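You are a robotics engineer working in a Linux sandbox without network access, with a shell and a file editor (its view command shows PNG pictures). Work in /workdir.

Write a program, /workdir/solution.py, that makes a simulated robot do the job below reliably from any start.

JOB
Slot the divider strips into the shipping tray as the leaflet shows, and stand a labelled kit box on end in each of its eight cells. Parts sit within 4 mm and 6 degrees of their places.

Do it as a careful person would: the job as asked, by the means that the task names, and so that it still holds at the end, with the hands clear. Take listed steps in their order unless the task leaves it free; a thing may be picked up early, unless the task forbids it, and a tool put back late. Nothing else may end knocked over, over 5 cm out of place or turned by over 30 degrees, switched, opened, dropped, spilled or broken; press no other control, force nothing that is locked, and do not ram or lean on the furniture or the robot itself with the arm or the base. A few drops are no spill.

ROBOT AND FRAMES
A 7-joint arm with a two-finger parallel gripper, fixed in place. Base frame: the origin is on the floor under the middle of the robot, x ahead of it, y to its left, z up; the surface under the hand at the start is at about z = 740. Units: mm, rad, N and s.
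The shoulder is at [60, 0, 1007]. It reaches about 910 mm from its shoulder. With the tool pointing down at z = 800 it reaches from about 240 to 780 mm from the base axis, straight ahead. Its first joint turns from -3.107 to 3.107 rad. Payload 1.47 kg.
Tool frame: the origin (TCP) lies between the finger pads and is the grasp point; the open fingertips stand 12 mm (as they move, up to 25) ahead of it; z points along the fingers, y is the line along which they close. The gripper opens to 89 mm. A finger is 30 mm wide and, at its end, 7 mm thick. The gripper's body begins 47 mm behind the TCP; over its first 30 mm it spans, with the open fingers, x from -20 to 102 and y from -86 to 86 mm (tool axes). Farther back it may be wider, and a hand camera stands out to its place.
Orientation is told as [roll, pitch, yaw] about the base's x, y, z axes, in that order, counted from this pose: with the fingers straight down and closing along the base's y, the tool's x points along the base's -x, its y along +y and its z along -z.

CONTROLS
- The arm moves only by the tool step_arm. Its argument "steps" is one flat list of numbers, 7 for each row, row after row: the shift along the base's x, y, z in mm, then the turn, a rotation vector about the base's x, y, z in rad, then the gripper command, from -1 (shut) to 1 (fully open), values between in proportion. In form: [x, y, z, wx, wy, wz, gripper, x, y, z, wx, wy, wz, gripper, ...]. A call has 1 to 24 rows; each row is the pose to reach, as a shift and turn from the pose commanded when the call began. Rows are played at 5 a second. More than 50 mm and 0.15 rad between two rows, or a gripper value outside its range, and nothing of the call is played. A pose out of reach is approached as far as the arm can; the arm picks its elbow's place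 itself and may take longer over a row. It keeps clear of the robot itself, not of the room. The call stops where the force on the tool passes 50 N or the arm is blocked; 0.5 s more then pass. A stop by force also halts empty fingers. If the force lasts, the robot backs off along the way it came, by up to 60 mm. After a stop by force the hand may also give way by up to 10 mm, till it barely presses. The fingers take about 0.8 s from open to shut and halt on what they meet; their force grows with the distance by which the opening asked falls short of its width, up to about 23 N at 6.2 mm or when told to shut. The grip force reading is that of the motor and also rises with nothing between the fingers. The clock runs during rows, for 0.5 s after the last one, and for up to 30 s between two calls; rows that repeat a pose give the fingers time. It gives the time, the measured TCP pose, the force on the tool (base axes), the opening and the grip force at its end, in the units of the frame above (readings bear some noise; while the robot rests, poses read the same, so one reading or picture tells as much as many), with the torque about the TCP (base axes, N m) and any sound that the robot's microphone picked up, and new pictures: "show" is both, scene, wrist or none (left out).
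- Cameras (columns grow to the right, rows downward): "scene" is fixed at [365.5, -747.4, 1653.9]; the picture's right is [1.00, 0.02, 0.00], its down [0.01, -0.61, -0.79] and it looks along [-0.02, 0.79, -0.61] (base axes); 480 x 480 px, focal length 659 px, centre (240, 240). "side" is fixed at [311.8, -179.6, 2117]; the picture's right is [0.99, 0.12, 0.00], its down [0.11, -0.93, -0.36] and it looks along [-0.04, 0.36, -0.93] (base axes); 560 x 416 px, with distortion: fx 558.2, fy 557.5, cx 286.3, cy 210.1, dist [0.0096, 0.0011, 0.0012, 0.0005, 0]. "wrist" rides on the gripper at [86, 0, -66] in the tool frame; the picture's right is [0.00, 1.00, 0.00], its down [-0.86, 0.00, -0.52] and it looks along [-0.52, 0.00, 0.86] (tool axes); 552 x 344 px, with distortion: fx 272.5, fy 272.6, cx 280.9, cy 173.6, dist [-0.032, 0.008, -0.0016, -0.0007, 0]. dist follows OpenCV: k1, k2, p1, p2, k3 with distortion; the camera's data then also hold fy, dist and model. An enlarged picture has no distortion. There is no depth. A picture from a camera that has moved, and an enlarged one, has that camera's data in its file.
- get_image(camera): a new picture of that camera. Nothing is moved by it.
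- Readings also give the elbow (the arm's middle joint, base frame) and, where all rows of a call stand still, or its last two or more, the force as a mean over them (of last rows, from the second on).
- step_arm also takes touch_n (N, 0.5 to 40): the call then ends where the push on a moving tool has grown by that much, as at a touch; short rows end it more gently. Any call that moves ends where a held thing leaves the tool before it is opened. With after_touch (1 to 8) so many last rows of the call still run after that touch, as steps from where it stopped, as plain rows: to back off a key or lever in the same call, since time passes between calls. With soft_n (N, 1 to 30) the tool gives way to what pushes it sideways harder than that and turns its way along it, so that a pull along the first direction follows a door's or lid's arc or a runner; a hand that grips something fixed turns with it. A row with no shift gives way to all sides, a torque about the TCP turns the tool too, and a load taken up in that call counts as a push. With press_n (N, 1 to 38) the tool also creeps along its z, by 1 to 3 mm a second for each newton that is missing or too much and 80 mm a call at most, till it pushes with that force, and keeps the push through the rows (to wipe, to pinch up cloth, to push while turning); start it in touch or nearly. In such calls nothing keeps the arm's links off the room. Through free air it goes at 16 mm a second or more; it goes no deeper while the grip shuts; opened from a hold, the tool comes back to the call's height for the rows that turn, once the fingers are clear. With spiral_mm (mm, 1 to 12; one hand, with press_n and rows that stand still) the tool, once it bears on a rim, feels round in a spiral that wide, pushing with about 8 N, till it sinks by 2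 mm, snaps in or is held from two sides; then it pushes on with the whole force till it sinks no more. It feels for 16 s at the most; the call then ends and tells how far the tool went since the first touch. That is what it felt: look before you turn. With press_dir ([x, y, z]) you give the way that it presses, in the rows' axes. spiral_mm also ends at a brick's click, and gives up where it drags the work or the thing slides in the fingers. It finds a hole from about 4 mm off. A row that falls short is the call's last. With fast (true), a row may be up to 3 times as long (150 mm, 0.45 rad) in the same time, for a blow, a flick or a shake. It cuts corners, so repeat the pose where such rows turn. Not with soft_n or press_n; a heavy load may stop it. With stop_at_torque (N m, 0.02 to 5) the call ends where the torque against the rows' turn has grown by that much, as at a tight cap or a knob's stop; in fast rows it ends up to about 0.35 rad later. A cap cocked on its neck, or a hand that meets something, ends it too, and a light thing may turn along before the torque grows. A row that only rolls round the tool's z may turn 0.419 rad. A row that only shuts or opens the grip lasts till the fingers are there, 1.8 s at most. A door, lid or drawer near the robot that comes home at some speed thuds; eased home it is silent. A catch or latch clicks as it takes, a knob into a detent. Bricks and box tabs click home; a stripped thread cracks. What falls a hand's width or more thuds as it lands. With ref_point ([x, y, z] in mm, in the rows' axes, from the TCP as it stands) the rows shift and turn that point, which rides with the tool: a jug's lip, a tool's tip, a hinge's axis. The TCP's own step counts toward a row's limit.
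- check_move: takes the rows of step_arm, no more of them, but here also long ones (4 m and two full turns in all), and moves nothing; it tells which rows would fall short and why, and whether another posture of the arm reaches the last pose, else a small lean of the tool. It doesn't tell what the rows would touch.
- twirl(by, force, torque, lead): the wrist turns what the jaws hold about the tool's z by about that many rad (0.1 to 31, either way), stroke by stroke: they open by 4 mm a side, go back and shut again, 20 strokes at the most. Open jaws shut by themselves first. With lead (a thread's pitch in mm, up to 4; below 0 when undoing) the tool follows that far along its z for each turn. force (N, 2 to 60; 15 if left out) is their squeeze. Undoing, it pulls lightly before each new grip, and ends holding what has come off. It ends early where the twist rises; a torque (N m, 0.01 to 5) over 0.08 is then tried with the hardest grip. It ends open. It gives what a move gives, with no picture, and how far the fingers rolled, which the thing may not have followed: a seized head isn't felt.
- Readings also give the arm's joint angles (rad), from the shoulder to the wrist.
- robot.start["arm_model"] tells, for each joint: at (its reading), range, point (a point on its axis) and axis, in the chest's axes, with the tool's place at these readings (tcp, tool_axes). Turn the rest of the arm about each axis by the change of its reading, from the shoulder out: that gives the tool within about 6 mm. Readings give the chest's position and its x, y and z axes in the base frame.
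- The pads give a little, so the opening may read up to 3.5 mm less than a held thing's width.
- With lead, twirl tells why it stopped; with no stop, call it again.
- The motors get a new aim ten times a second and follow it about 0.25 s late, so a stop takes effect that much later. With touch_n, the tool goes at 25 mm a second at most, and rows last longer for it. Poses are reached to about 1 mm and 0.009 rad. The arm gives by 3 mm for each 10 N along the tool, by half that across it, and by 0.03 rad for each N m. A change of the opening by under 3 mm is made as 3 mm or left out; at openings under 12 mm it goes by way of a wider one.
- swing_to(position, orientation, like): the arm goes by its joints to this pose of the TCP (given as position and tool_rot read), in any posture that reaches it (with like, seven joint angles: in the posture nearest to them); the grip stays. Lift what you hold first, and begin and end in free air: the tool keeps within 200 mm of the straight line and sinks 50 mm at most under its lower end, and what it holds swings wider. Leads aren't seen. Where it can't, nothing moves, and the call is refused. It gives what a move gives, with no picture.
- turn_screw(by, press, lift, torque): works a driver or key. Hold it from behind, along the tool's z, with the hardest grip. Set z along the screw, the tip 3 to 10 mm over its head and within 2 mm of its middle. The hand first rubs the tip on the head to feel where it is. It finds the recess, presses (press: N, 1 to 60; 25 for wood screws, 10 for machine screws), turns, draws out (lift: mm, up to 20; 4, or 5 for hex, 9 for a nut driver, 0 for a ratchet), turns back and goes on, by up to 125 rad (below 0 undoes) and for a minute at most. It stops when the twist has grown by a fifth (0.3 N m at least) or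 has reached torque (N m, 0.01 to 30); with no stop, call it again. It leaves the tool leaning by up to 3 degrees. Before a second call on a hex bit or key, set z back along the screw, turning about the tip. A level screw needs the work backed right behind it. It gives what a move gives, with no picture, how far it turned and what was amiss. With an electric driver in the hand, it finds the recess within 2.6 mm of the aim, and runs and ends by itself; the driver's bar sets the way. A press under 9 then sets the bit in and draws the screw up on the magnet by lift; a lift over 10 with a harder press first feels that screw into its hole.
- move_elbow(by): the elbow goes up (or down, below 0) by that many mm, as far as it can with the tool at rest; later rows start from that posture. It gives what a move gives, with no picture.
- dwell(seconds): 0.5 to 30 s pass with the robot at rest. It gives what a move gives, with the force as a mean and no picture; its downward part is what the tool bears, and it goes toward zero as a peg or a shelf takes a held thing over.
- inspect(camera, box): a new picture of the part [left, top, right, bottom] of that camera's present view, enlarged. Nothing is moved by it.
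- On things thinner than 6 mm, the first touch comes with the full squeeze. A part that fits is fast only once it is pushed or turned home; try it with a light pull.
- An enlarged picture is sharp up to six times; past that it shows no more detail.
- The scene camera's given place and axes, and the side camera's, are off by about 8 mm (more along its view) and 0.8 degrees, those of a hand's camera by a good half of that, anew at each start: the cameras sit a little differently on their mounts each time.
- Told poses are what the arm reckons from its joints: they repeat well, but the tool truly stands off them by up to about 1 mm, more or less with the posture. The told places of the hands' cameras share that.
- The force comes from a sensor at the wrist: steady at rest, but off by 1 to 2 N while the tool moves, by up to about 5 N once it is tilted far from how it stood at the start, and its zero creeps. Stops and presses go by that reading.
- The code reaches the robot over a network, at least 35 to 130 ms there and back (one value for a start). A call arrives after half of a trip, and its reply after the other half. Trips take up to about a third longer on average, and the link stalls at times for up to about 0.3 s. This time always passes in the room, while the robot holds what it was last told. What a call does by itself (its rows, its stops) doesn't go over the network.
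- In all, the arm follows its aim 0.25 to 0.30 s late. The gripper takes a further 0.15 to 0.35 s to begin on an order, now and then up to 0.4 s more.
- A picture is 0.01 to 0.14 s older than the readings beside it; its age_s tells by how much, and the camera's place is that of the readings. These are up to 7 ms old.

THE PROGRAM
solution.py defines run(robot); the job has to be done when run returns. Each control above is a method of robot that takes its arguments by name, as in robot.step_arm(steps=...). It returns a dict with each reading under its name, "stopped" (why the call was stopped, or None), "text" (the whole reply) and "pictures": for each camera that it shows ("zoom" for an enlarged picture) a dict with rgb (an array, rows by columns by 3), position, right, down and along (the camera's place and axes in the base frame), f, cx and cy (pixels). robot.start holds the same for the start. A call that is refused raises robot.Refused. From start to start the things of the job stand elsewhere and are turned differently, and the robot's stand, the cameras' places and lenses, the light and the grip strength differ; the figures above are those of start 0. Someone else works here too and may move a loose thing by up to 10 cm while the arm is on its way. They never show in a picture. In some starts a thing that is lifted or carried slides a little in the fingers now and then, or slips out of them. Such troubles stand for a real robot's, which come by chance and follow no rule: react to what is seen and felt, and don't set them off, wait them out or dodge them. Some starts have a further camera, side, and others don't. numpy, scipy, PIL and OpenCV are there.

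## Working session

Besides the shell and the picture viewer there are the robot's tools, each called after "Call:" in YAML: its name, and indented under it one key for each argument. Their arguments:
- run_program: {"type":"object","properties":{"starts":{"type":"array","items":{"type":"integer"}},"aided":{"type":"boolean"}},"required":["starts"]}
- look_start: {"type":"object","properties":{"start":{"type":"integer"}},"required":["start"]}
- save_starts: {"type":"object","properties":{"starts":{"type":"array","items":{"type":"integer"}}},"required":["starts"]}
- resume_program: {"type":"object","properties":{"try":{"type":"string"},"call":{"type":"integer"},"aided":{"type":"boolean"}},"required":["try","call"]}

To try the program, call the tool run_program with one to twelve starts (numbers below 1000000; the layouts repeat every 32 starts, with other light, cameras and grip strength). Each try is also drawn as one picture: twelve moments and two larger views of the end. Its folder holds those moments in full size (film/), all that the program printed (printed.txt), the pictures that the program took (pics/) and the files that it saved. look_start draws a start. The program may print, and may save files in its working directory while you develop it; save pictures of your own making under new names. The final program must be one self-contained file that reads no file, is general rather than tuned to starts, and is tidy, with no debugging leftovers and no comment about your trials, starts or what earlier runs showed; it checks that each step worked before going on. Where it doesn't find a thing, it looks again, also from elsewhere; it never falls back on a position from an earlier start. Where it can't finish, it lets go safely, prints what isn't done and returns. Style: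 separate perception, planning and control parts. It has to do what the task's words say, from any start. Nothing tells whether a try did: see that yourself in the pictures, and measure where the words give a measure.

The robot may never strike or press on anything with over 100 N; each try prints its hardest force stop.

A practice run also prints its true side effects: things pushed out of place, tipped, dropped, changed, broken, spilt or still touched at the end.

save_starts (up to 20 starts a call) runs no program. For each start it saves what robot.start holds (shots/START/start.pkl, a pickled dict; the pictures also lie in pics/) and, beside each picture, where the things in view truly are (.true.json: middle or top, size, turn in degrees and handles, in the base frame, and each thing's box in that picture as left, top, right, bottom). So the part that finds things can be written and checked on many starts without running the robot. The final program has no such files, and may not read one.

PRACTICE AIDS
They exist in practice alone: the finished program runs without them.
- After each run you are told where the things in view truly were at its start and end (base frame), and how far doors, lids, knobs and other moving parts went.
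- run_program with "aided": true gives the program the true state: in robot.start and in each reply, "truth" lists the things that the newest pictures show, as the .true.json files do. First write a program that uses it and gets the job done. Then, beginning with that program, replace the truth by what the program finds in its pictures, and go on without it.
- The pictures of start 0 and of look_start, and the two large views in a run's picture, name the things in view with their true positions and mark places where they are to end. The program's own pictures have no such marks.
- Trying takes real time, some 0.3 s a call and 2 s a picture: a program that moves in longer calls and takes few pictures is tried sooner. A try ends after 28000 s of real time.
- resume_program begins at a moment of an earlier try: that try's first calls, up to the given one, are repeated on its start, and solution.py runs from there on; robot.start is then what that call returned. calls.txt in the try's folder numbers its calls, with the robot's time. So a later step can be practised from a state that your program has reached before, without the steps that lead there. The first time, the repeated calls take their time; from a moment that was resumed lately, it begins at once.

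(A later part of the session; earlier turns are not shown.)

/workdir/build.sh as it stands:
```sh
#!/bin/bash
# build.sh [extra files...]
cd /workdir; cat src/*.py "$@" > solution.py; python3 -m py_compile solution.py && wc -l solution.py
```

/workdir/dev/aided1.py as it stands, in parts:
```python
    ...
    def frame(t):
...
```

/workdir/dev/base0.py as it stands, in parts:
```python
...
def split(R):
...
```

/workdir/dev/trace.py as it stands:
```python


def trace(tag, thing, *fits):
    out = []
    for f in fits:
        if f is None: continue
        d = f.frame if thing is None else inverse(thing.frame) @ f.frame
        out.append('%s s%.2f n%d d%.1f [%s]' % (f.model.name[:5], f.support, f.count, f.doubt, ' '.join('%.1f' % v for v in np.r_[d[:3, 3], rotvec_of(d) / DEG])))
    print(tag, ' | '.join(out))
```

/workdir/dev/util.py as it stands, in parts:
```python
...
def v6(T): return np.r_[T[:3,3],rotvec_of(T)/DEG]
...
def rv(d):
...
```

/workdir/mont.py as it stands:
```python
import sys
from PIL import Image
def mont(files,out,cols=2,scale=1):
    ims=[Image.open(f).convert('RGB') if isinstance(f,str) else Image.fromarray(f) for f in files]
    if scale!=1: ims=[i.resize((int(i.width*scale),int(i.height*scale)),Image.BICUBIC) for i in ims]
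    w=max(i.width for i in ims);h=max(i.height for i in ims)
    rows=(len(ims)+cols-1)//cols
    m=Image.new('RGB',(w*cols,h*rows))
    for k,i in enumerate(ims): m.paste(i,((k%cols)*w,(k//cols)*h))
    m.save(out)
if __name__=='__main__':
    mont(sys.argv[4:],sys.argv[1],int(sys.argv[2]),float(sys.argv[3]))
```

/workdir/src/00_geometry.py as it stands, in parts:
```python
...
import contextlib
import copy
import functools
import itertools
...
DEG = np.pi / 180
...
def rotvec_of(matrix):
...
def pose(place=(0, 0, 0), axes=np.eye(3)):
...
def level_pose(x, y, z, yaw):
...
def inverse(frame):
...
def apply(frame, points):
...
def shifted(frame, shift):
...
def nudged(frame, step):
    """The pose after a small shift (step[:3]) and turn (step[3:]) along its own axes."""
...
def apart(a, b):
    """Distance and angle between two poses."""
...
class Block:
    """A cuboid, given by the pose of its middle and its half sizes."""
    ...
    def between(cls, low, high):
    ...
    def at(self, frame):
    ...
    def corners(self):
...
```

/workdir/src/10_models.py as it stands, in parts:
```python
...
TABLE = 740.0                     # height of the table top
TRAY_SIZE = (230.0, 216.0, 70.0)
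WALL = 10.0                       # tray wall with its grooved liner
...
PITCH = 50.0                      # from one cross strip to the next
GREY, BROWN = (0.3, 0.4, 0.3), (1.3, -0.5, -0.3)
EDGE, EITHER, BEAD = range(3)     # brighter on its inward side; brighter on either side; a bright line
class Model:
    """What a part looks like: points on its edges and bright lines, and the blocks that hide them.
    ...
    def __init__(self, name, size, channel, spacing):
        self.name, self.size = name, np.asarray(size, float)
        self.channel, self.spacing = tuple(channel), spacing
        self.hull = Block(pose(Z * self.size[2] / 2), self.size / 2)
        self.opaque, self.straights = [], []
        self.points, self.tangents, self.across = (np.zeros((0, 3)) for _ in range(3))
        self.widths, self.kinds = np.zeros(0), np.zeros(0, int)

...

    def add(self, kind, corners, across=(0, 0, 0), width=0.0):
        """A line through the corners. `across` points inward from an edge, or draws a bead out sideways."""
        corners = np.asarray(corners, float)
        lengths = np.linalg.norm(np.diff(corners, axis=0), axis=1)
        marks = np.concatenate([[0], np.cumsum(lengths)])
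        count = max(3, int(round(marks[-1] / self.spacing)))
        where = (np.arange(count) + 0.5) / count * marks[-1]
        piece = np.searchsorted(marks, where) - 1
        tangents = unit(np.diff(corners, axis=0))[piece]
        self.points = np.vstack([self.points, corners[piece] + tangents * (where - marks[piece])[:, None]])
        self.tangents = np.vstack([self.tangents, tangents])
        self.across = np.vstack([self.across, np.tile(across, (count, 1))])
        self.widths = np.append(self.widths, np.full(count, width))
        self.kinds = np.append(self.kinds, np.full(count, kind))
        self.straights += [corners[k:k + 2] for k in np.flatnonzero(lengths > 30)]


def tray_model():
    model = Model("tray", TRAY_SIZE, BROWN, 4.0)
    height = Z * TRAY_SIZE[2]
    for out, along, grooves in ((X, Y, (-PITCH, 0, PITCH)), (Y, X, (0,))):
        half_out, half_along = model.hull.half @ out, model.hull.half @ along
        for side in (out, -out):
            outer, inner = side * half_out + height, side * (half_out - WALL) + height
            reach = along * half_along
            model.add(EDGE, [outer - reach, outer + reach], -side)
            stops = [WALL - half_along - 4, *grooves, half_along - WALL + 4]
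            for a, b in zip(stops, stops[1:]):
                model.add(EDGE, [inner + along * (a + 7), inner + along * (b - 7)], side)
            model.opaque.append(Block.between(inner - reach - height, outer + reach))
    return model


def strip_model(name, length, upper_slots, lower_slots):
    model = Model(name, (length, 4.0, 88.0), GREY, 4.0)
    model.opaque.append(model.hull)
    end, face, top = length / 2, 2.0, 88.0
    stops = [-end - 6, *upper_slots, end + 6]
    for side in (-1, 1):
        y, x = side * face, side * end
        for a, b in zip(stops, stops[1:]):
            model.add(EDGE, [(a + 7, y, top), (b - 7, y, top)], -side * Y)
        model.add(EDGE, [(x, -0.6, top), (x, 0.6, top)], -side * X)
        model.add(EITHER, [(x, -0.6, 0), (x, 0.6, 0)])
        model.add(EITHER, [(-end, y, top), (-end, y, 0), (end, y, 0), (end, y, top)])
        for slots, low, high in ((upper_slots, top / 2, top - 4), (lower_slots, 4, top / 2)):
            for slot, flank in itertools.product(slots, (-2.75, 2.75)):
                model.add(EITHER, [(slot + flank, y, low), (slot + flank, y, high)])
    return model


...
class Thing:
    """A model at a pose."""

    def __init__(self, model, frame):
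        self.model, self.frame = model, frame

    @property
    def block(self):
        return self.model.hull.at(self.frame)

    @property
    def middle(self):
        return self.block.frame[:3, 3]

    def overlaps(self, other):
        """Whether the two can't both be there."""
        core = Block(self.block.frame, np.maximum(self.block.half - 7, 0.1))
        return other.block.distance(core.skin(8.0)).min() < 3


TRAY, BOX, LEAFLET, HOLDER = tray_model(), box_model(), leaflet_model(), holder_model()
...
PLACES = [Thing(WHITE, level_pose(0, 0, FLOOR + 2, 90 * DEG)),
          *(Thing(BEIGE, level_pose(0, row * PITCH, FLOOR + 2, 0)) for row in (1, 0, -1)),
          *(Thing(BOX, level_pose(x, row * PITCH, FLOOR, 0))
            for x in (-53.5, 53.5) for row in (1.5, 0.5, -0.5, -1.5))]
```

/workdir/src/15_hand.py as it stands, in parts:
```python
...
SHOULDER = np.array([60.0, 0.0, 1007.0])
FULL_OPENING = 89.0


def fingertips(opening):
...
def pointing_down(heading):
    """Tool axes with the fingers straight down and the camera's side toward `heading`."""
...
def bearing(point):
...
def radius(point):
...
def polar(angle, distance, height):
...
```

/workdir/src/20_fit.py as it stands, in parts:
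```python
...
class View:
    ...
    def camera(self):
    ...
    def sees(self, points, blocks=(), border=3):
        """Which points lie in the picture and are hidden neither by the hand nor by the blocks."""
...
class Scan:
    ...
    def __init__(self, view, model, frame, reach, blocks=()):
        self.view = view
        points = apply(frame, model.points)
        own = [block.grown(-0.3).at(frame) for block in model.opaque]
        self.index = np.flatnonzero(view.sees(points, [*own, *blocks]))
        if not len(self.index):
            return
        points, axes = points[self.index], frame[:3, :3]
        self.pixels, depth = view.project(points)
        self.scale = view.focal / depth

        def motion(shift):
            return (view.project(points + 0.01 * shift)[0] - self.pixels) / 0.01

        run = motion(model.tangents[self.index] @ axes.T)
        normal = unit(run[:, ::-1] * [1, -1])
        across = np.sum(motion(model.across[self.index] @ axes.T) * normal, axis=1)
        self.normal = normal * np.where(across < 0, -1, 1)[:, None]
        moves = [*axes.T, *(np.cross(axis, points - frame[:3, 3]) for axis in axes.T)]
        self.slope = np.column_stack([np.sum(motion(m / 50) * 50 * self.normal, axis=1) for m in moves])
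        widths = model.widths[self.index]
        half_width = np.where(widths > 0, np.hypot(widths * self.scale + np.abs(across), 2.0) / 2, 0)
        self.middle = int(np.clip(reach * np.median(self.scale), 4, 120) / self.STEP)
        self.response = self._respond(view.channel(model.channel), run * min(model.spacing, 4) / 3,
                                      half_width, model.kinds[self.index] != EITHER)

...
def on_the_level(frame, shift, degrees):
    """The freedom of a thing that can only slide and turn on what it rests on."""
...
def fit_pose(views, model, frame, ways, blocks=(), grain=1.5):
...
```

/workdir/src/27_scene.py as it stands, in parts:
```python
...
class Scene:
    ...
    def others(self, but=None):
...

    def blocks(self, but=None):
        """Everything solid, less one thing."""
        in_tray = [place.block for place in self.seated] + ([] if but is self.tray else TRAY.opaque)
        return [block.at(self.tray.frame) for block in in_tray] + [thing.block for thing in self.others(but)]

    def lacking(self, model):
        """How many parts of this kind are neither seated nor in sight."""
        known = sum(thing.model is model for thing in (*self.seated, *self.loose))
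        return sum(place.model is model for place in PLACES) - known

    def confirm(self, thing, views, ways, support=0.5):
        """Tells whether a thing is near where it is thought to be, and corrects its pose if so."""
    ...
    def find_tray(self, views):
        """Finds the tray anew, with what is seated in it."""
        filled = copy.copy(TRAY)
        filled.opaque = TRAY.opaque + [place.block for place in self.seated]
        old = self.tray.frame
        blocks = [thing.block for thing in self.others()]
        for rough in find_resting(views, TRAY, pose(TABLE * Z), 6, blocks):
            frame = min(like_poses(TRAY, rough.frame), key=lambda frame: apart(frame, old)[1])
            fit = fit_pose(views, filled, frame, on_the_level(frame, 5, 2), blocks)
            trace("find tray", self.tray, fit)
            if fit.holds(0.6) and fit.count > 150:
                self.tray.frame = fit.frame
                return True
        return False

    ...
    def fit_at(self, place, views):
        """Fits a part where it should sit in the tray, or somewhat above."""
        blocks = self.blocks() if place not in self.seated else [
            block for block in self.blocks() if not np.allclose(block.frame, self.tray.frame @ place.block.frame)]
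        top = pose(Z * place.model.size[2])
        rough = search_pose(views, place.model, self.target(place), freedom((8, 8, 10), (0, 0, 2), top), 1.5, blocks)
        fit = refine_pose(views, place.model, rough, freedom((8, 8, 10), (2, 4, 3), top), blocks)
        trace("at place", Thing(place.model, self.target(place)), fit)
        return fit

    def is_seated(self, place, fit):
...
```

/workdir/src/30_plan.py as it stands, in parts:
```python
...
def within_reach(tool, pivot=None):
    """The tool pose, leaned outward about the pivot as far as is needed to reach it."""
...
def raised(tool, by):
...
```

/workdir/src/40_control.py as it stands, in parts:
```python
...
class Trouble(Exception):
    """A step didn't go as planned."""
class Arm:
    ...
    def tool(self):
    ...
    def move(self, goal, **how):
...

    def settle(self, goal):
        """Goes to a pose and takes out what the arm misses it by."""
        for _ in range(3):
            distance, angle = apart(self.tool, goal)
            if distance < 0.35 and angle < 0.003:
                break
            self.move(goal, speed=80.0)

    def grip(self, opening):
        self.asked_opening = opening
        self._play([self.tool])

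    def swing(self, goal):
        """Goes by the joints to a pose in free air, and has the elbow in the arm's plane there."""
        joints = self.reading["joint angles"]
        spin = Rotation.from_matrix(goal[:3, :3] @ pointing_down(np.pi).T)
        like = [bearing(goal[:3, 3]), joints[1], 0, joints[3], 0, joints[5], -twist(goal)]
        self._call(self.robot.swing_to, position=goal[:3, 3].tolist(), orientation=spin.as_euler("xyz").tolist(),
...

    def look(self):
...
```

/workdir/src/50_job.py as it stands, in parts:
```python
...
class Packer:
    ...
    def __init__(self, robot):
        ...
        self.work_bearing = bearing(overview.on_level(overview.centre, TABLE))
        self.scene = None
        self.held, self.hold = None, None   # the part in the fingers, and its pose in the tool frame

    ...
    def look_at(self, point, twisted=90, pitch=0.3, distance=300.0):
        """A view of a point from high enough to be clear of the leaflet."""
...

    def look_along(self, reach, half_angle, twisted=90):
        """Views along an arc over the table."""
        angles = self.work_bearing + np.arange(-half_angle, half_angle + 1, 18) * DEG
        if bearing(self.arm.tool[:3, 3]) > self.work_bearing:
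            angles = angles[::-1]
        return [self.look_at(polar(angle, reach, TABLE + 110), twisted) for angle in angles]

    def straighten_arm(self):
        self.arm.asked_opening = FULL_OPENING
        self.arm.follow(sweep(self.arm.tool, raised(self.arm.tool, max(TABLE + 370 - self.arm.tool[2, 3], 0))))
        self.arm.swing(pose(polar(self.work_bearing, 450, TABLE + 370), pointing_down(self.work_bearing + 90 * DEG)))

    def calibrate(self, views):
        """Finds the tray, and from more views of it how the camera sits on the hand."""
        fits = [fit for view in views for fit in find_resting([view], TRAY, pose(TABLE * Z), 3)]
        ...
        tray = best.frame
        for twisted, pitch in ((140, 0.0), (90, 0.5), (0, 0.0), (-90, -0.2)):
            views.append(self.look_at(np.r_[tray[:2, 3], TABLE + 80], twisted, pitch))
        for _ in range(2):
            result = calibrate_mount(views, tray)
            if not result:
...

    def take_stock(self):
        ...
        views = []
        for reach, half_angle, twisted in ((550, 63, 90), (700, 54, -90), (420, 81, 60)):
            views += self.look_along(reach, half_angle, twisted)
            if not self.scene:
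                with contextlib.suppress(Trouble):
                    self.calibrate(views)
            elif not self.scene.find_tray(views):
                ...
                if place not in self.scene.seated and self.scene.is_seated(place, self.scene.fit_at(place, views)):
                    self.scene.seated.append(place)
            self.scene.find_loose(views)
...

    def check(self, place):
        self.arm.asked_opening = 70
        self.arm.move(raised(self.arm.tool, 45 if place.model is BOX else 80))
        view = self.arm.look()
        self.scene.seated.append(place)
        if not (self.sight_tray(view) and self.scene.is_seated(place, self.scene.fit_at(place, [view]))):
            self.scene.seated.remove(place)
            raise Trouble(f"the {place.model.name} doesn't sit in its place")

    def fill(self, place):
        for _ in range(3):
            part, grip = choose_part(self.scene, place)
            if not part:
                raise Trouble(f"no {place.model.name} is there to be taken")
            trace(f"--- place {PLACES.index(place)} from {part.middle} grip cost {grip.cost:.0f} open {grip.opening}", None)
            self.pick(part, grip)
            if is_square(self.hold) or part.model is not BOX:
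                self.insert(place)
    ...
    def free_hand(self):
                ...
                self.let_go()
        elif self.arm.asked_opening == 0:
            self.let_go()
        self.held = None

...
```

View /workdir/viz/b.png

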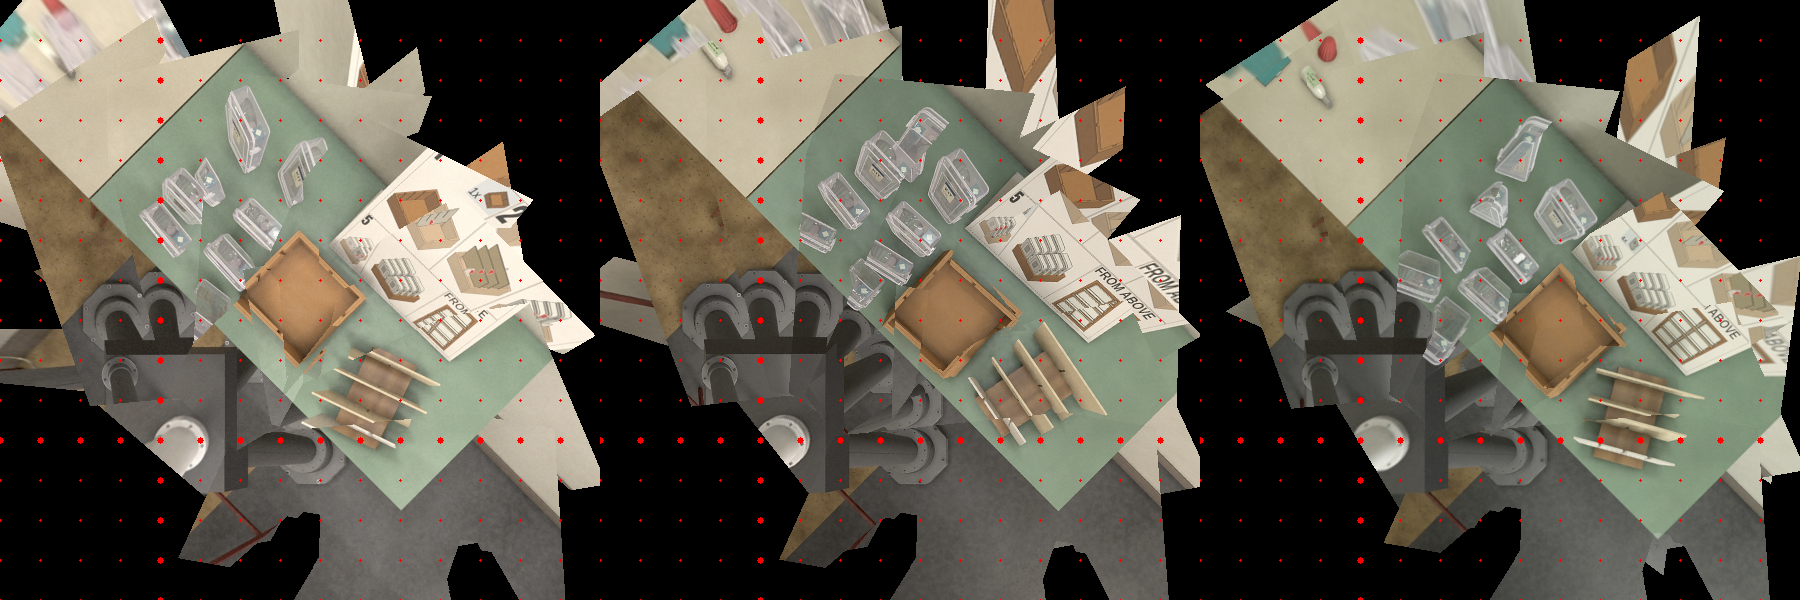

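```bash
cd /workdir && python3 - <<'E'
def sub(f,*pairs):
    s=open(f).read()
    for a,b in zip(pairs[::2],pairs[1::2]):
        assert s.count(a)==1,(f,a,s.count(a)); s=s.replace(a,b)
    open(f,'w').write(s)
import inspect
open('/workdir/dev/ed.py','w').write('''def sub(f,*pairs):
    import glob
    f=glob.glob('/workdir/src/'+f+'*')[0] if f[0].isdigit() else f
    s=open(f).read()
    for a,b in zip(pairs[::2],pairs[1::2]):
        if isinstance(a,tuple):
            i=s.index(a[0]); j=s.index(a[1],i) if a[1] else len(s); s=s[:i]+b+s[j:]
        else:
            assert s.count(a)==1,(f,a,s.count(a)); s=s.replace(a,b)
    open(f,'w').write(s)
''')
exec(open('/workdir/dev/ed.py').read())
sub('10',
"self.points, self.tangents, self.across = (np.zeros((0, 3)) for _ in range(3))","self.points, self.tangents, self.across, self.facing = (np.zeros((0, 3)) for _ in range(4))",
'''    def add(self, kind, corners, across=(0, 0, 0), width=0.0):
        """A line through the corners. `across` points inward from an edge, or draws a bead out sideways."""
''','''    def add(self, kind, corners, across=(0, 0, 0), width=0.0, facing=(0, 0, 0)):
        """A line through the corners, which shows only from the side `facing` if that is given.

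        `across` points inward from an edge, or draws a bead out sideways.
        """
''',
"        self.widths = np.append","        self.facing = np.vstack([self.facing, np.tile(facing, (count, 1))])\n        self.widths = np.append",
("def tray_model","def strip_model"),'''def tray_model(contents=()):
    """The tray with the parts that are seated in it. Its rim doesn't stand out from its outer faces."""
    model = Model("tray", TRAY_SIZE, BROWN, 4.0)
    height = Z * TRAY_SIZE[2]
    for out, along, grooves in ((X, Y, (-PITCH, 0, PITCH)), (Y, X, (0,))):
        half_out, half_along = model.hull.half @ out, model.hull.half @ along
        for side in (out, -out):
            outer, inner = side * half_out + height, side * (half_out - WALL) + height
            ends = [outer - along * half_along, outer + along * half_along]
            model.add(EDGE, ends, -side, facing=-side)
            model.add(EDGE, ends - height, Z, facing=side)
            stops = [WALL - half_along - 4, *grooves, half_along - WALL + 4]
            for a, b in zip(stops, stops[1:]):
                model.add(EDGE, [inner + along * (a + 7), inner + along * (b - 7)], side)
            model.opaque.append(Block.between(inner - along * half_along - height, ends[1]))
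    model.opaque += [part.block for part in contents]
    strips = [part for part in contents if part.model is not BOX]
    if len(strips) == 4:
        for strip, side in itertools.product(strips, (-1, 1)):
            ends = apply(strip.block.frame, strip.block.half * [(-0.9, side, 1), (0.9, side, 1)])
            model.add(EDGE, ends, -side * strip.frame[:3, 1])
    return model


''')
sub('20',
"        self.index = np.flatnonzero(view.sees(points, [*own, *blocks]))\n",
"""        shown = np.sum(model.facing * (apply(inverse(frame), view.camera[:3, 3]) - model.points), axis=1) >= 0
        self.index = np.flatnonzero(shown & view.sees(points, [*own, *blocks]))
""")
sub('27',
("    def blocks(self","    def lacking"),'''    def seat(self, place):
        self.seated.append(place)
        self.tray.model = tray_model(self.seated)

    def blocks(self, but=None):
        """Everything solid, less one thing."""
        tray = [] if but is self.tray else [block.at(self.tray.frame) for block in self.tray.model.opaque]
        return tray + [thing.block for thing in self.others(but)]

''',
'''        filled = copy.copy(TRAY)
        filled.opaque = TRAY.opaque + [place.block for place in self.seated]
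''','',
"fit_pose(views, filled, frame","fit_pose(views, self.tray.model, frame",
("        blocks = self.blocks() if place","        top = pose(Z"),"        blocks = self.blocks()\n")
sub('00',"import copy\n","")
sub('40',
("    def settle","    def grip"),'''    def settle(self, goal):
        """Goes to a pose and takes out most of what the arm misses it by."""
        for share in (1.0, 0.6, 0.6):
            distance, angle = apart(self.tool, goal)
            if distance < 0.55 and angle < 0.005:
                break
            miss = inverse(self.tool) @ goal
            share = share if distance > 1.5 else 0.6
            self.move(nudged(self.tool, share * np.r_[miss[:3, 3], rotvec_of(miss)]), speed=80.0)

''',
'''    def swing(self''','''    @property
    def askew(self):
        """Whether the elbow has drifted out of the arm's upright plane."""
        return abs(self.reading["joint angles"][2]) > 0.35

    def swing(self''')
sub('50',
("    def look_along","    def straighten_arm"),'''    def look_along(self, reach, half_angle, twisted=90):
        """Views along an arc over the table."""
        leftmost = min(self.work_bearing + half_angle * DEG, MAST_BEARING - 8 * DEG * (reach > 600))
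        angles = np.linspace(self.work_bearing - half_angle * DEG, leftmost, 7)
        if bearing(self.arm.tool[:3, 3]) > self.work_bearing:
            angles = angles[::-1]
        return [self.look_at(polar(angle, reach, TABLE + 110), twisted) for angle in angles]

    def look_around(self, point):
        """Views of one spot from all sides."""
        spot = polar(min(bearing(point), MAST_BEARING - 10 * DEG), np.clip(radius(point), 400, 720), TABLE + 80)
        return [self.look_at(spot, twisted, pitch) for twisted, pitch in ((140, 0.0), (90, 0.5), (0, 0.0), (-90, -0.2))]

''',
'''        for twisted, pitch in ((140, 0.0), (90, 0.5), (0, 0.0), (-90, -0.2)):
            views.append(self.look_at(np.r_[tray[:2, 3], TABLE + 80], twisted, pitch))
''','''        views += self.look_around(tray[:3, 3])
''',
"((550, 63, 90), (700, 54, -90), (420, 81, 60))","((560, 60, 90), (700, 50, 90), (420, 80, 60))",
"                    self.scene.seated.append(place)","                    self.scene.seat(place)",
'''                return
        if not self.scene:
''','''                return
            if self.lost_at is not None:
                self.look_around(self.lost_at)
                raise SystemError("fallen part")
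        if not self.scene:
''',
"        self.scene = None\n","        self.scene, self.lost_at = None, None\n",
'''        elif self.arm.asked_opening == 0:
''','''        elif self.arm.asked_opening == 0:
            self.lost_at = self.arm.tool[:3, 3]
''',
("    def check(self","    def fill"),'''    def check(self, place):
        """Looks from above and from the front whether the part sits in its place."""
        arm, scene = self.arm, self.scene
        arm.asked_opening = FULL_OPENING
        arm.move(raised(arm.tool, 55 if place.model is BOX else 110))
        views = [arm.look()]
        aside = arm.tool[:3, 1] * np.sign(arm.tool[:3, 1] @ (SHOULDER - arm.tool[:3, 3]))
        arm.move(within_reach(shifted(arm.tool, 70 * aside + 10 * Z)))
        views.append(arm.look())
        if arm.askew:
            arm.swing(arm.tool)
        scene.confirm(scene.tray, views, on_the_level(scene.tray.frame, 6, 2), support=0.4)
        if not scene.is_seated(place, scene.fit_at(place, views)):
            raise Trouble(f"the {place.model.name} doesn't sit in its place")
        scene.seat(place)

''')
sub('15',"FULL_OPENING = 89.0\n","FULL_OPENING = 89.0\nMAST_BEARING = 97 * DEG   # beyond this, the elbow comes near the mast on the robot's stand\n")
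E
./build.sh dev/trace.py dev/harness.py; cd dev; python3 - <<'E'
import util
from util import *
import re
log,V=rv('008_start2')
L=open('../runs/008_start2/printed.txt').read().split('\n')
def callof(i): return int(re.match(r'  #(\d+)',[l for l in L[:i] if l.startswith('  #')][-1]).group(1))+1
T=level_pose(391.5,393,740,-44*DEG); n=0; out=[]
for k,l in enumerate(L):
    if l.startswith('--- place'): n=int(l.split()[2])
    if l.startswith('confirm tray') and n>3:
        v=V[callof(k)]; hold=log[v.call-1][2]['opening']<50
        bl=[BOX.hull.at(v.tool@pose((0,0,156),pointing_down(0)))] if hold else []
        f=fit_pose([v],tray_model(PLACES[:n]),T,on_the_level(T,6,2),bl); d=v6(inverse(T)@f.frame)
        out.append('%d%s %.2f %d %.1f,%.1f,%.1f'%(n,'h' if hold else 'e',f.support,f.count,d[0],d[1],d[5]))
print(' | '.join(out[::2]))
print([r['joint angles'][2] for n_,k,r in log if 'touch_n' in k][::3])
E
```

```text
1468 solution.py
4h 0.98 438 -1.7,0.0,-0.3 | 4e 0.91 623 -2.2,0.3,-0.1 | 5h 0.96 293 -2.0,-0.1,-0.1 | 6h 0.96 213 -2.4,0.3,-0.1 | 6h 0.86 170 -2.2,0.3,-0.1 | 7h 0.83 169 -2.7,0.6,-0.1 | 7h 0.87 143 -2.5,0.5,-0.1 | 7e 0.78 325 -2.4,0.4,-0.1 | 8h 0.87 245 -1.8,0.2,-0.0 | 8h 0.87 240 -2.0,0.3,-0.1 | 8e 0.67 329 -1.2,0.2,-0.4 | 9h 0.92 184 -1.0,0.2,-0.4 | 9h 0.92 184 -1.0,0.6,-0.4 | 9h 0.92 184 -0.7,0.6,-0.4 | 9h 0.93 179 -0.7,0.5,-0.4 | 9h 0.92 178 -0.9,0.6,-0.4 | 9e 0.59 249 -0.6,0.3,-0.4 | 10h 0.95 135 -0.4,0.4,-0.5 | 10h 0.92 127 -0.5,0.6,-0.4 | 10h 0.93 126 -0.3,0.4,-0.4 | 10h 0.93 125 -0.2,0.4,-0.5 | 10h 0.93 124 -0.4,0.5,-0.4 | 10e 0.42 145 -0.1,-1.9,-0.3 | 11h 0.87 97 0.3,0.3,-0.5 | 11h 0.89 99 0.3,0.2,-0.4 | 11h 0.90 103 0.1,0.2,-0.4 | 11h 0.86 96 0.2,0.1,-0.4 | 11h 0.86 95 0.3,-0.2,-0.4
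[0.014, -0.599, -0.592, -0.569, -0.012, -0.009, 0.192, 0.197, -0.155, -0.271, -0.447, -0.442, -0.367, -0.298, -0.524, -0.412, -0.347, -0.449, 0.489, 0.084]
```

```bash
cd /workdir && wc -l src/*.py dev/*.py && cat build.sh && cat src/00_geometry.py src/10_models.py src/15_hand.py
```

```text
  128 src/00_geometry.py
  171 src/10_models.py
   67 src/15_hand.py
  250 src/20_fit.py
  108 src/25_find.py
  151 src/27_scene.py
  166 src/30_plan.py
  105 src/40_control.py
  284 src/50_job.py
   89 dev/aided1.py
   62 dev/base0.py
   33 dev/collect1.py
   40 dev/collect2.py
   10 dev/ed.py
   29 dev/harness.py
   18 dev/post.py
   27 dev/t1.py
    9 dev/t2.py
   46 dev/t3.py
   18 dev/t4.py
   20 dev/t5.py
   21 dev/t6.py
   12 dev/t7.py
    9 dev/trace.py
   60 dev/util.py
 1933 total
#!/bin/bash
# build.sh [extra files...]
cd /workdir; cat src/*.py "$@" > solution.py; python3 -m py_compile solution.py && wc -l solution.py
"""Slots four divider strips into a shipping tray and stands a kit box in each of its eight cells.

The file has five parts: geometry and part models, perception, planning, control, and the job
that ties them together. Lengths are in mm, angles in rad, poses are 4 x 4 matrices.
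"""
import contextlib
import functools
import itertools

import cv2
import numpy as np
from scipy import ndimage
from scipy.interpolate import interp1d
from scipy.optimize import least_squares
from scipy.spatial.transform import Rotation, Slerp

# ======================================================================================
# Geometry
# ======================================================================================

X, Y, Z = np.eye(3)
DEG = np.pi / 180
HALF_TURN = np.diag([-1.0, -1.0, 1.0, 1.0])


def wrap(angle):
    return (angle + np.pi) % (2 * np.pi) - np.pi


def unit(v):
    return v / np.maximum(np.linalg.norm(v, axis=-1, keepdims=True), 1e-9)


def turn(rotvec):
    return Rotation.from_rotvec(rotvec).as_matrix()


def rotvec_of(matrix):
    return Rotation.from_matrix(matrix[:3, :3]).as_rotvec()


def pose(place=(0, 0, 0), axes=np.eye(3)):
    result = np.eye(4)
    result[:3, :3], result[:3, 3] = axes, place
    return result


def level_pose(x, y, z, yaw):
    return pose((x, y, z), turn(Z * yaw))


def inverse(frame):
    return pose(-frame[:3, :3].T @ frame[:3, 3], frame[:3, :3].T)


def apply(frame, points):
    return np.asarray(points, float) @ frame[:3, :3].T + frame[:3, 3]


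def shifted(frame, shift):
    return pose(frame[:3, 3] + shift, frame[:3, :3])


def turned_about(frame, point, rotvec):
    rotation = turn(rotvec)
    return pose(point - rotation @ point, rotation) @ frame


def nudged(frame, step):
    """The pose after a small shift (step[:3]) and turn (step[3:]) along its own axes."""
    return frame @ pose(step[:3], turn(step[3:]))


def yaw_of(frame):
    return np.arctan2(frame[1, 0], frame[0, 0])


def tilt_of(frame):
    return np.arccos(np.clip(frame[2, 2], -1, 1))


def apart(a, b):
    """Distance and angle between two poses."""
    return np.linalg.norm(a[:3, 3] - b[:3, 3]), np.linalg.norm(rotvec_of(inverse(a) @ b))


class Block:
    """A cuboid, given by the pose of its middle and its half sizes."""

    def __init__(self, frame, half):
        self.frame, self.half = frame, np.asarray(half, float)

    @classmethod
    def between(cls, low, high):
        low, high = np.asarray(low, float), np.asarray(high, float)
        return cls(pose((low + high) / 2), np.abs(high - low) / 2)

    def at(self, frame):
        return Block(frame @ self.frame, self.half)

    def grown(self, margin):
        return Block(self.frame, self.half + margin)

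    def corners(self):
        return apply(self.frame, np.array(list(itertools.product((-1, 1), repeat=3))) * self.half)

    def skin(self, spacing):
        """Points spread over the faces."""
        ticks = [np.linspace(-h, h, int(np.ceil(2 * h / spacing)) + 1) for h in self.half]
        points = np.stack(np.meshgrid(*ticks), axis=-1).reshape(-1, 3)
        return apply(self.frame, points[np.isclose(np.abs(points), self.half).any(axis=1)])

    def distance(self, points):
        """How far points lie outside (above 0) or inside (below 0)."""
        excess = np.abs(apply(inverse(self.frame), points)) - self.half
        return np.linalg.norm(np.maximum(excess, 0), axis=-1) + np.minimum(excess.max(axis=-1), 0)

    def hides(self, points, eye):
        """Which of the points it hides from the eye."""
        back = inverse(self.frame)
        start = apply(back, points)
        ray = apply(back, eye) - start
        ray[np.abs(ray) < 1e-9] = 1e-9
        a, b = (-self.half - start) / ray, (self.half - start) / ray
        enter, leave = np.minimum(a, b).max(axis=-1), np.maximum(a, b).min(axis=-1)
        return (enter < leave) & (leave > 0) & (enter < 1)


# ======================================================================================
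# Part models. A part's origin is the middle of its foot, x runs along it and z points up.
# ======================================================================================

TABLE = 740.0                     # height of the table top
TRAY_SIZE = (230.0, 216.0, 70.0)
WALL = 10.0                       # tray wall with its grooved liner
FLOOR = 5.0                       # tray floor, and the bottom of the holder's slots
PITCH = 50.0                      # from one cross strip to the next
GREY, BROWN = (0.3, 0.4, 0.3), (1.3, -0.5, -0.3)
EDGE, EITHER, BEAD = range(3)     # brighter on its inward side; brighter on either side; a bright line


class Model:
    """What a part looks like: points on its edges and bright lines, and the blocks that hide them.

    `channel` weighs red, green and blue so that the part stands out bright.
    """

    def __init__(self, name, size, channel, spacing):
        self.name, self.size = name, np.asarray(size, float)
        self.channel, self.spacing = tuple(channel), spacing
        self.hull = Block(pose(Z * self.size[2] / 2), self.size / 2)
        self.opaque, self.straights = [], []
        self.points, self.tangents, self.across, self.facing = (np.zeros((0, 3)) for _ in range(4))
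        self.widths, self.kinds = np.zeros(0), np.zeros(0, int)

    def skin(self):
        return self.hull.skin(8.0)

    def add(self, kind, corners, across=(0, 0, 0), width=0.0, facing=(0, 0, 0)):
        """A line through the corners, which shows only from the side `facing` if that is given.

        `across` points inward from an edge, or draws a bead out sideways.
        """
        corners = np.asarray(corners, float)
        lengths = np.linalg.norm(np.diff(corners, axis=0), axis=1)
        marks = np.concatenate([[0], np.cumsum(lengths)])
        count = max(3, int(round(marks[-1] / self.spacing)))
        where = (np.arange(count) + 0.5) / count * marks[-1]
        piece = np.searchsorted(marks, where) - 1
        tangents = unit(np.diff(corners, axis=0))[piece]
        self.points = np.vstack([self.points, corners[piece] + tangents * (where - marks[piece])[:, None]])
        self.tangents = np.vstack([self.tangents, tangents])
        self.across = np.vstack([self.across, np.tile(across, (count, 1))])
        self.facing = np.vstack([self.facing, np.tile(facing, (count, 1))])
        self.widths = np.append(self.widths, np.full(count, width))
        self.kinds = np.append(self.kinds, np.full(count, kind))
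        self.straights += [corners[k:k + 2] for k in np.flatnonzero(lengths > 30)]


def tray_model(contents=()):
    """The tray with the parts that are seated in it. Its rim doesn't stand out from its outer faces."""
    model = Model("tray", TRAY_SIZE, BROWN, 4.0)
    height = Z * TRAY_SIZE[2]
    for out, along, grooves in ((X, Y, (-PITCH, 0, PITCH)), (Y, X, (0,))):
        half_out, half_along = model.hull.half @ out, model.hull.half @ along
        for side in (out, -out):
            outer, inner = side * half_out + height, side * (half_out - WALL) + height
            ends = [outer - along * half_along, outer + along * half_along]
            model.add(EDGE, ends, -side, facing=-side)
            model.add(EDGE, ends - height, Z, facing=side)
            stops = [WALL - half_along - 4, *grooves, half_along - WALL + 4]
            for a, b in zip(stops, stops[1:]):
                model.add(EDGE, [inner + along * (a + 7), inner + along * (b - 7)], side)
            model.opaque.append(Block.between(inner - along * half_along - height, ends[1]))
    model.opaque += [part.block for part in contents]
    strips = [part for part in contents if part.model is not BOX]
    if len(strips) == 4:
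        for strip, side in itertools.product(strips, (-1, 1)):
            ends = apply(strip.block.frame, strip.block.half * [(-0.9, side, 1), (0.9, side, 1)])
            model.add(EDGE, ends, -side * strip.frame[:3, 1])
    return model


def strip_model(name, length, upper_slots, lower_slots):
    model = Model(name, (length, 4.0, 88.0), GREY, 4.0)
    model.opaque.append(model.hull)
    end, face, top = length / 2, 2.0, 88.0
    stops = [-end - 6, *upper_slots, end + 6]
    for side in (-1, 1):
        y, x = side * face, side * end
        for a, b in zip(stops, stops[1:]):
            model.add(EDGE, [(a + 7, y, top), (b - 7, y, top)], -side * Y)
        model.add(EDGE, [(x, -0.6, top), (x, 0.6, top)], -side * X)
        model.add(EITHER, [(x, -0.6, 0), (x, 0.6, 0)])
        model.add(EITHER, [(-end, y, top), (-end, y, 0), (end, y, 0), (end, y, top)])
        for slots, low, high in ((upper_slots, top / 2, top - 4), (lower_slots, 4, top / 2)):
            for slot, flank in itertools.product(slots, (-2.75, 2.75)):
                model.add(EITHER, [(slot + flank, y, low), (slot + flank, y, high)])
    return model


def rounded_ring(y, left, right, bottom, top, bend):
    """The corners of a rounded rectangle across the y axis."""
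    middles = [(right - bend, top - bend), (left + bend, top - bend),
               (left + bend, bottom + bend), (right - bend, bottom + bend)]
    ring = [(x + bend * np.cos(angle), y, z + bend * np.sin(angle))
            for quarter, (x, z) in enumerate(middles)
            for angle in (quarter + np.linspace(0, 1, 5)) * np.pi / 2]
    return ring + ring[:1]


def box_model():
    """A clear box with its lid and label toward -y, and a carton with a pale diamond inside."""
    model = Model("kit box", (98.0, 42.0, 150.0), (0.5, 0.0, 0.5), 4.0)
    model.opaque.append(Block.between((-40, -17, -2), (38, 17, 131)))
    model.add(BEAD, rounded_ring(20.1, -42.6, 40.4, 5.1, 144.9, 8.8), width=1.7)
    model.add(BEAD, rounded_ring(-10.4, -47.8, 46.1, 0.2, 149.8, 13.5), 2 * Y, width=2.0)
    model.add(BEAD, rounded_ring(-19.6, -46.3, 44.1, 1.8, 148.2, 11.4), width=2.5)
    model.add(BEAD, rounded_ring(-20.2, -31.7, 29.5, 18.5, 131.5, 2.0), width=1.2)
    diamond, tips = np.array([28.3, 6.7, 132.6]), [X, Y, -X, -Y, X]
    for a, b in zip(tips, tips[1:]):
        model.add(EDGE, [diamond + 6.1 * a, diamond + 6.1 * b], -unit(a + b))
    return model


def leaflet_model():
    """An A3 board that leans back; its origin is the middle of its lower edge."""
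    model = Model("leaflet", (420.0, 4.0, 297.0), GREY, 10.0)
    lean = pose(4.8 * Z, turn(-29.3 * DEG * X))
    corners = apply(lean, [(-210, 0, 0), (210, 0, 0), (210, 0, 297), (-210, 0, 297), (-210, 0, 0)])
    model.hull = model.hull.at(lean)
    for a, b in zip(corners, corners[1:]):
        model.add(EDGE, [a, b], unit(model.hull.frame[:3, 3] - (a + b) / 2))
    return model


def holder_model():
    """The wooden block in whose slots the strips stand."""
    model = Model("strip holder", (120.0, 230.0, 22.0), BROWN, 4.0)
    model.opaque.append(model.hull)
    corners = np.array([(-60, -115, 22), (60, -115, 22), (60, 115, 22), (-60, 115, 22), (-60, -115, 22)])
    for a, b in zip(corners, corners[1:]):
        model.add(EDGE, [a, b], unit(np.cross(Z, b - a)))
    return model


class Thing:
    """A model at a pose."""

    def __init__(self, model, frame):
        self.model, self.frame = model, frame

    @property
    def block(self):
        return self.model.hull.at(self.frame)

    @property
    def middle(self):
        return self.block.frame[:3, 3]

    def overlaps(self, other):
        """Whether the two can't both be there."""
        core = Block(self.block.frame, np.maximum(self.block.half - 7, 0.1))
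        return other.block.distance(core.skin(8.0)).min() < 3


TRAY, BOX, LEAFLET, HOLDER = tray_model(), box_model(), leaflet_model(), holder_model()
WHITE = strip_model("white strip", 203.0, (-PITCH, 0, PITCH), ())
BEIGE = strip_model("beige strip", 217.0, (), (0,))

# The places in the tray's frame, in the leaflet's order: the white strip, the beige strips across
# it, the left column of boxes and then the right one, with their labels to the front.
PLACES = [Thing(WHITE, level_pose(0, 0, FLOOR + 2, 90 * DEG)),
          *(Thing(BEIGE, level_pose(0, row * PITCH, FLOOR + 2, 0)) for row in (1, 0, -1)),
          *(Thing(BOX, level_pose(x, row * PITCH, FLOOR, 0))
            for x in (-53.5, 53.5) for row in (1.5, 0.5, -0.5, -1.5))]


# ======================================================================================
# Model of the arm and the hand
# ======================================================================================

SHOULDER = np.array([60.0, 0.0, 1007.0])
FULL_OPENING = 89.0
MAST_BEARING = 97 * DEG   # beyond this, the elbow comes near the mast on the robot's stand


def fingertips(opening):
    """How far the fingertips stand ahead of the TCP; the fingers swing on 55 mm links."""
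    return np.sqrt(55 ** 2 - (opening / 2 - 9) ** 2) - 30


def finger_blocks(opening):
    """The fingers in the tool frame: their thin ends, their shanks and their knuckles."""
    tip, inside = fingertips(opening), opening / 2
    return [Block.between((-half_width, side * inside, tip - start), (half_width, side * (inside + thick), tip - end))
            for side in (-1, 1)
            for half_width, thick, start, end in ((15, 7, 0, 7), (16, 12, 7, 40), (20, 32, 40, 75))]


@functools.lru_cache
def hand_points(opening):
    """Points on the fingers, their links, the gripper's body, the camera and the wrist."""
    links = opening / 2 + 42
    body = [Block.between((-20, -links, -110), (20, links, -47)), Block.between((-40, -65, -175), (40, 65, -77)),
            Block.between((20, -48, -110), (108, 48, -47)), Block.between((-50, -50, -300), (50, 50, -175))]
    return np.vstack([block.skin(7.0) for block in finger_blocks(opening)] + [block.skin(16.0) for block in body])


def pointing_down(heading):
    """Tool axes with the fingers straight down and the camera's side toward `heading`."""
    return turn(Z * heading) @ np.diag([1.0, -1.0, -1.0])


def lean_and_heading(tool):
    """Splits a tool's orientation into a lean (rotation vector) and the heading before that lean."""
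    axis = np.cross(-Z, tool[:3, 2])
    lean = unit(axis) * np.arctan2(np.linalg.norm(axis), -tool[2, 2])
    return lean, yaw_of(turn(-lean) @ tool[:3, :3])


def bearing(point):
    return np.arctan2(point[1] - SHOULDER[1], point[0] - SHOULDER[0])


def radius(point):
    return np.hypot(point[0] - SHOULDER[0], point[1] - SHOULDER[1])


def polar(angle, distance, height):
    return np.array([SHOULDER[0] + distance * np.cos(angle), SHOULDER[1] + distance * np.sin(angle), height])


def twist(tool):
    """How far the last joint is wound from the middle of its range."""
    return wrap(lean_and_heading(tool)[1] - bearing(tool[:3, 3] - 247 * tool[:3, 2]))


def spare_reach(tool):
    """How much further the arm could stretch at this tool pose."""
    last_joint = tool[:3, 3] - 247 * tool[:3, 2] - SHOULDER
    along = last_joint @ tool[:3, 2]
    return 644 - np.hypot(along, np.linalg.norm(last_joint - along * tool[:3, 2]) - 76)
```

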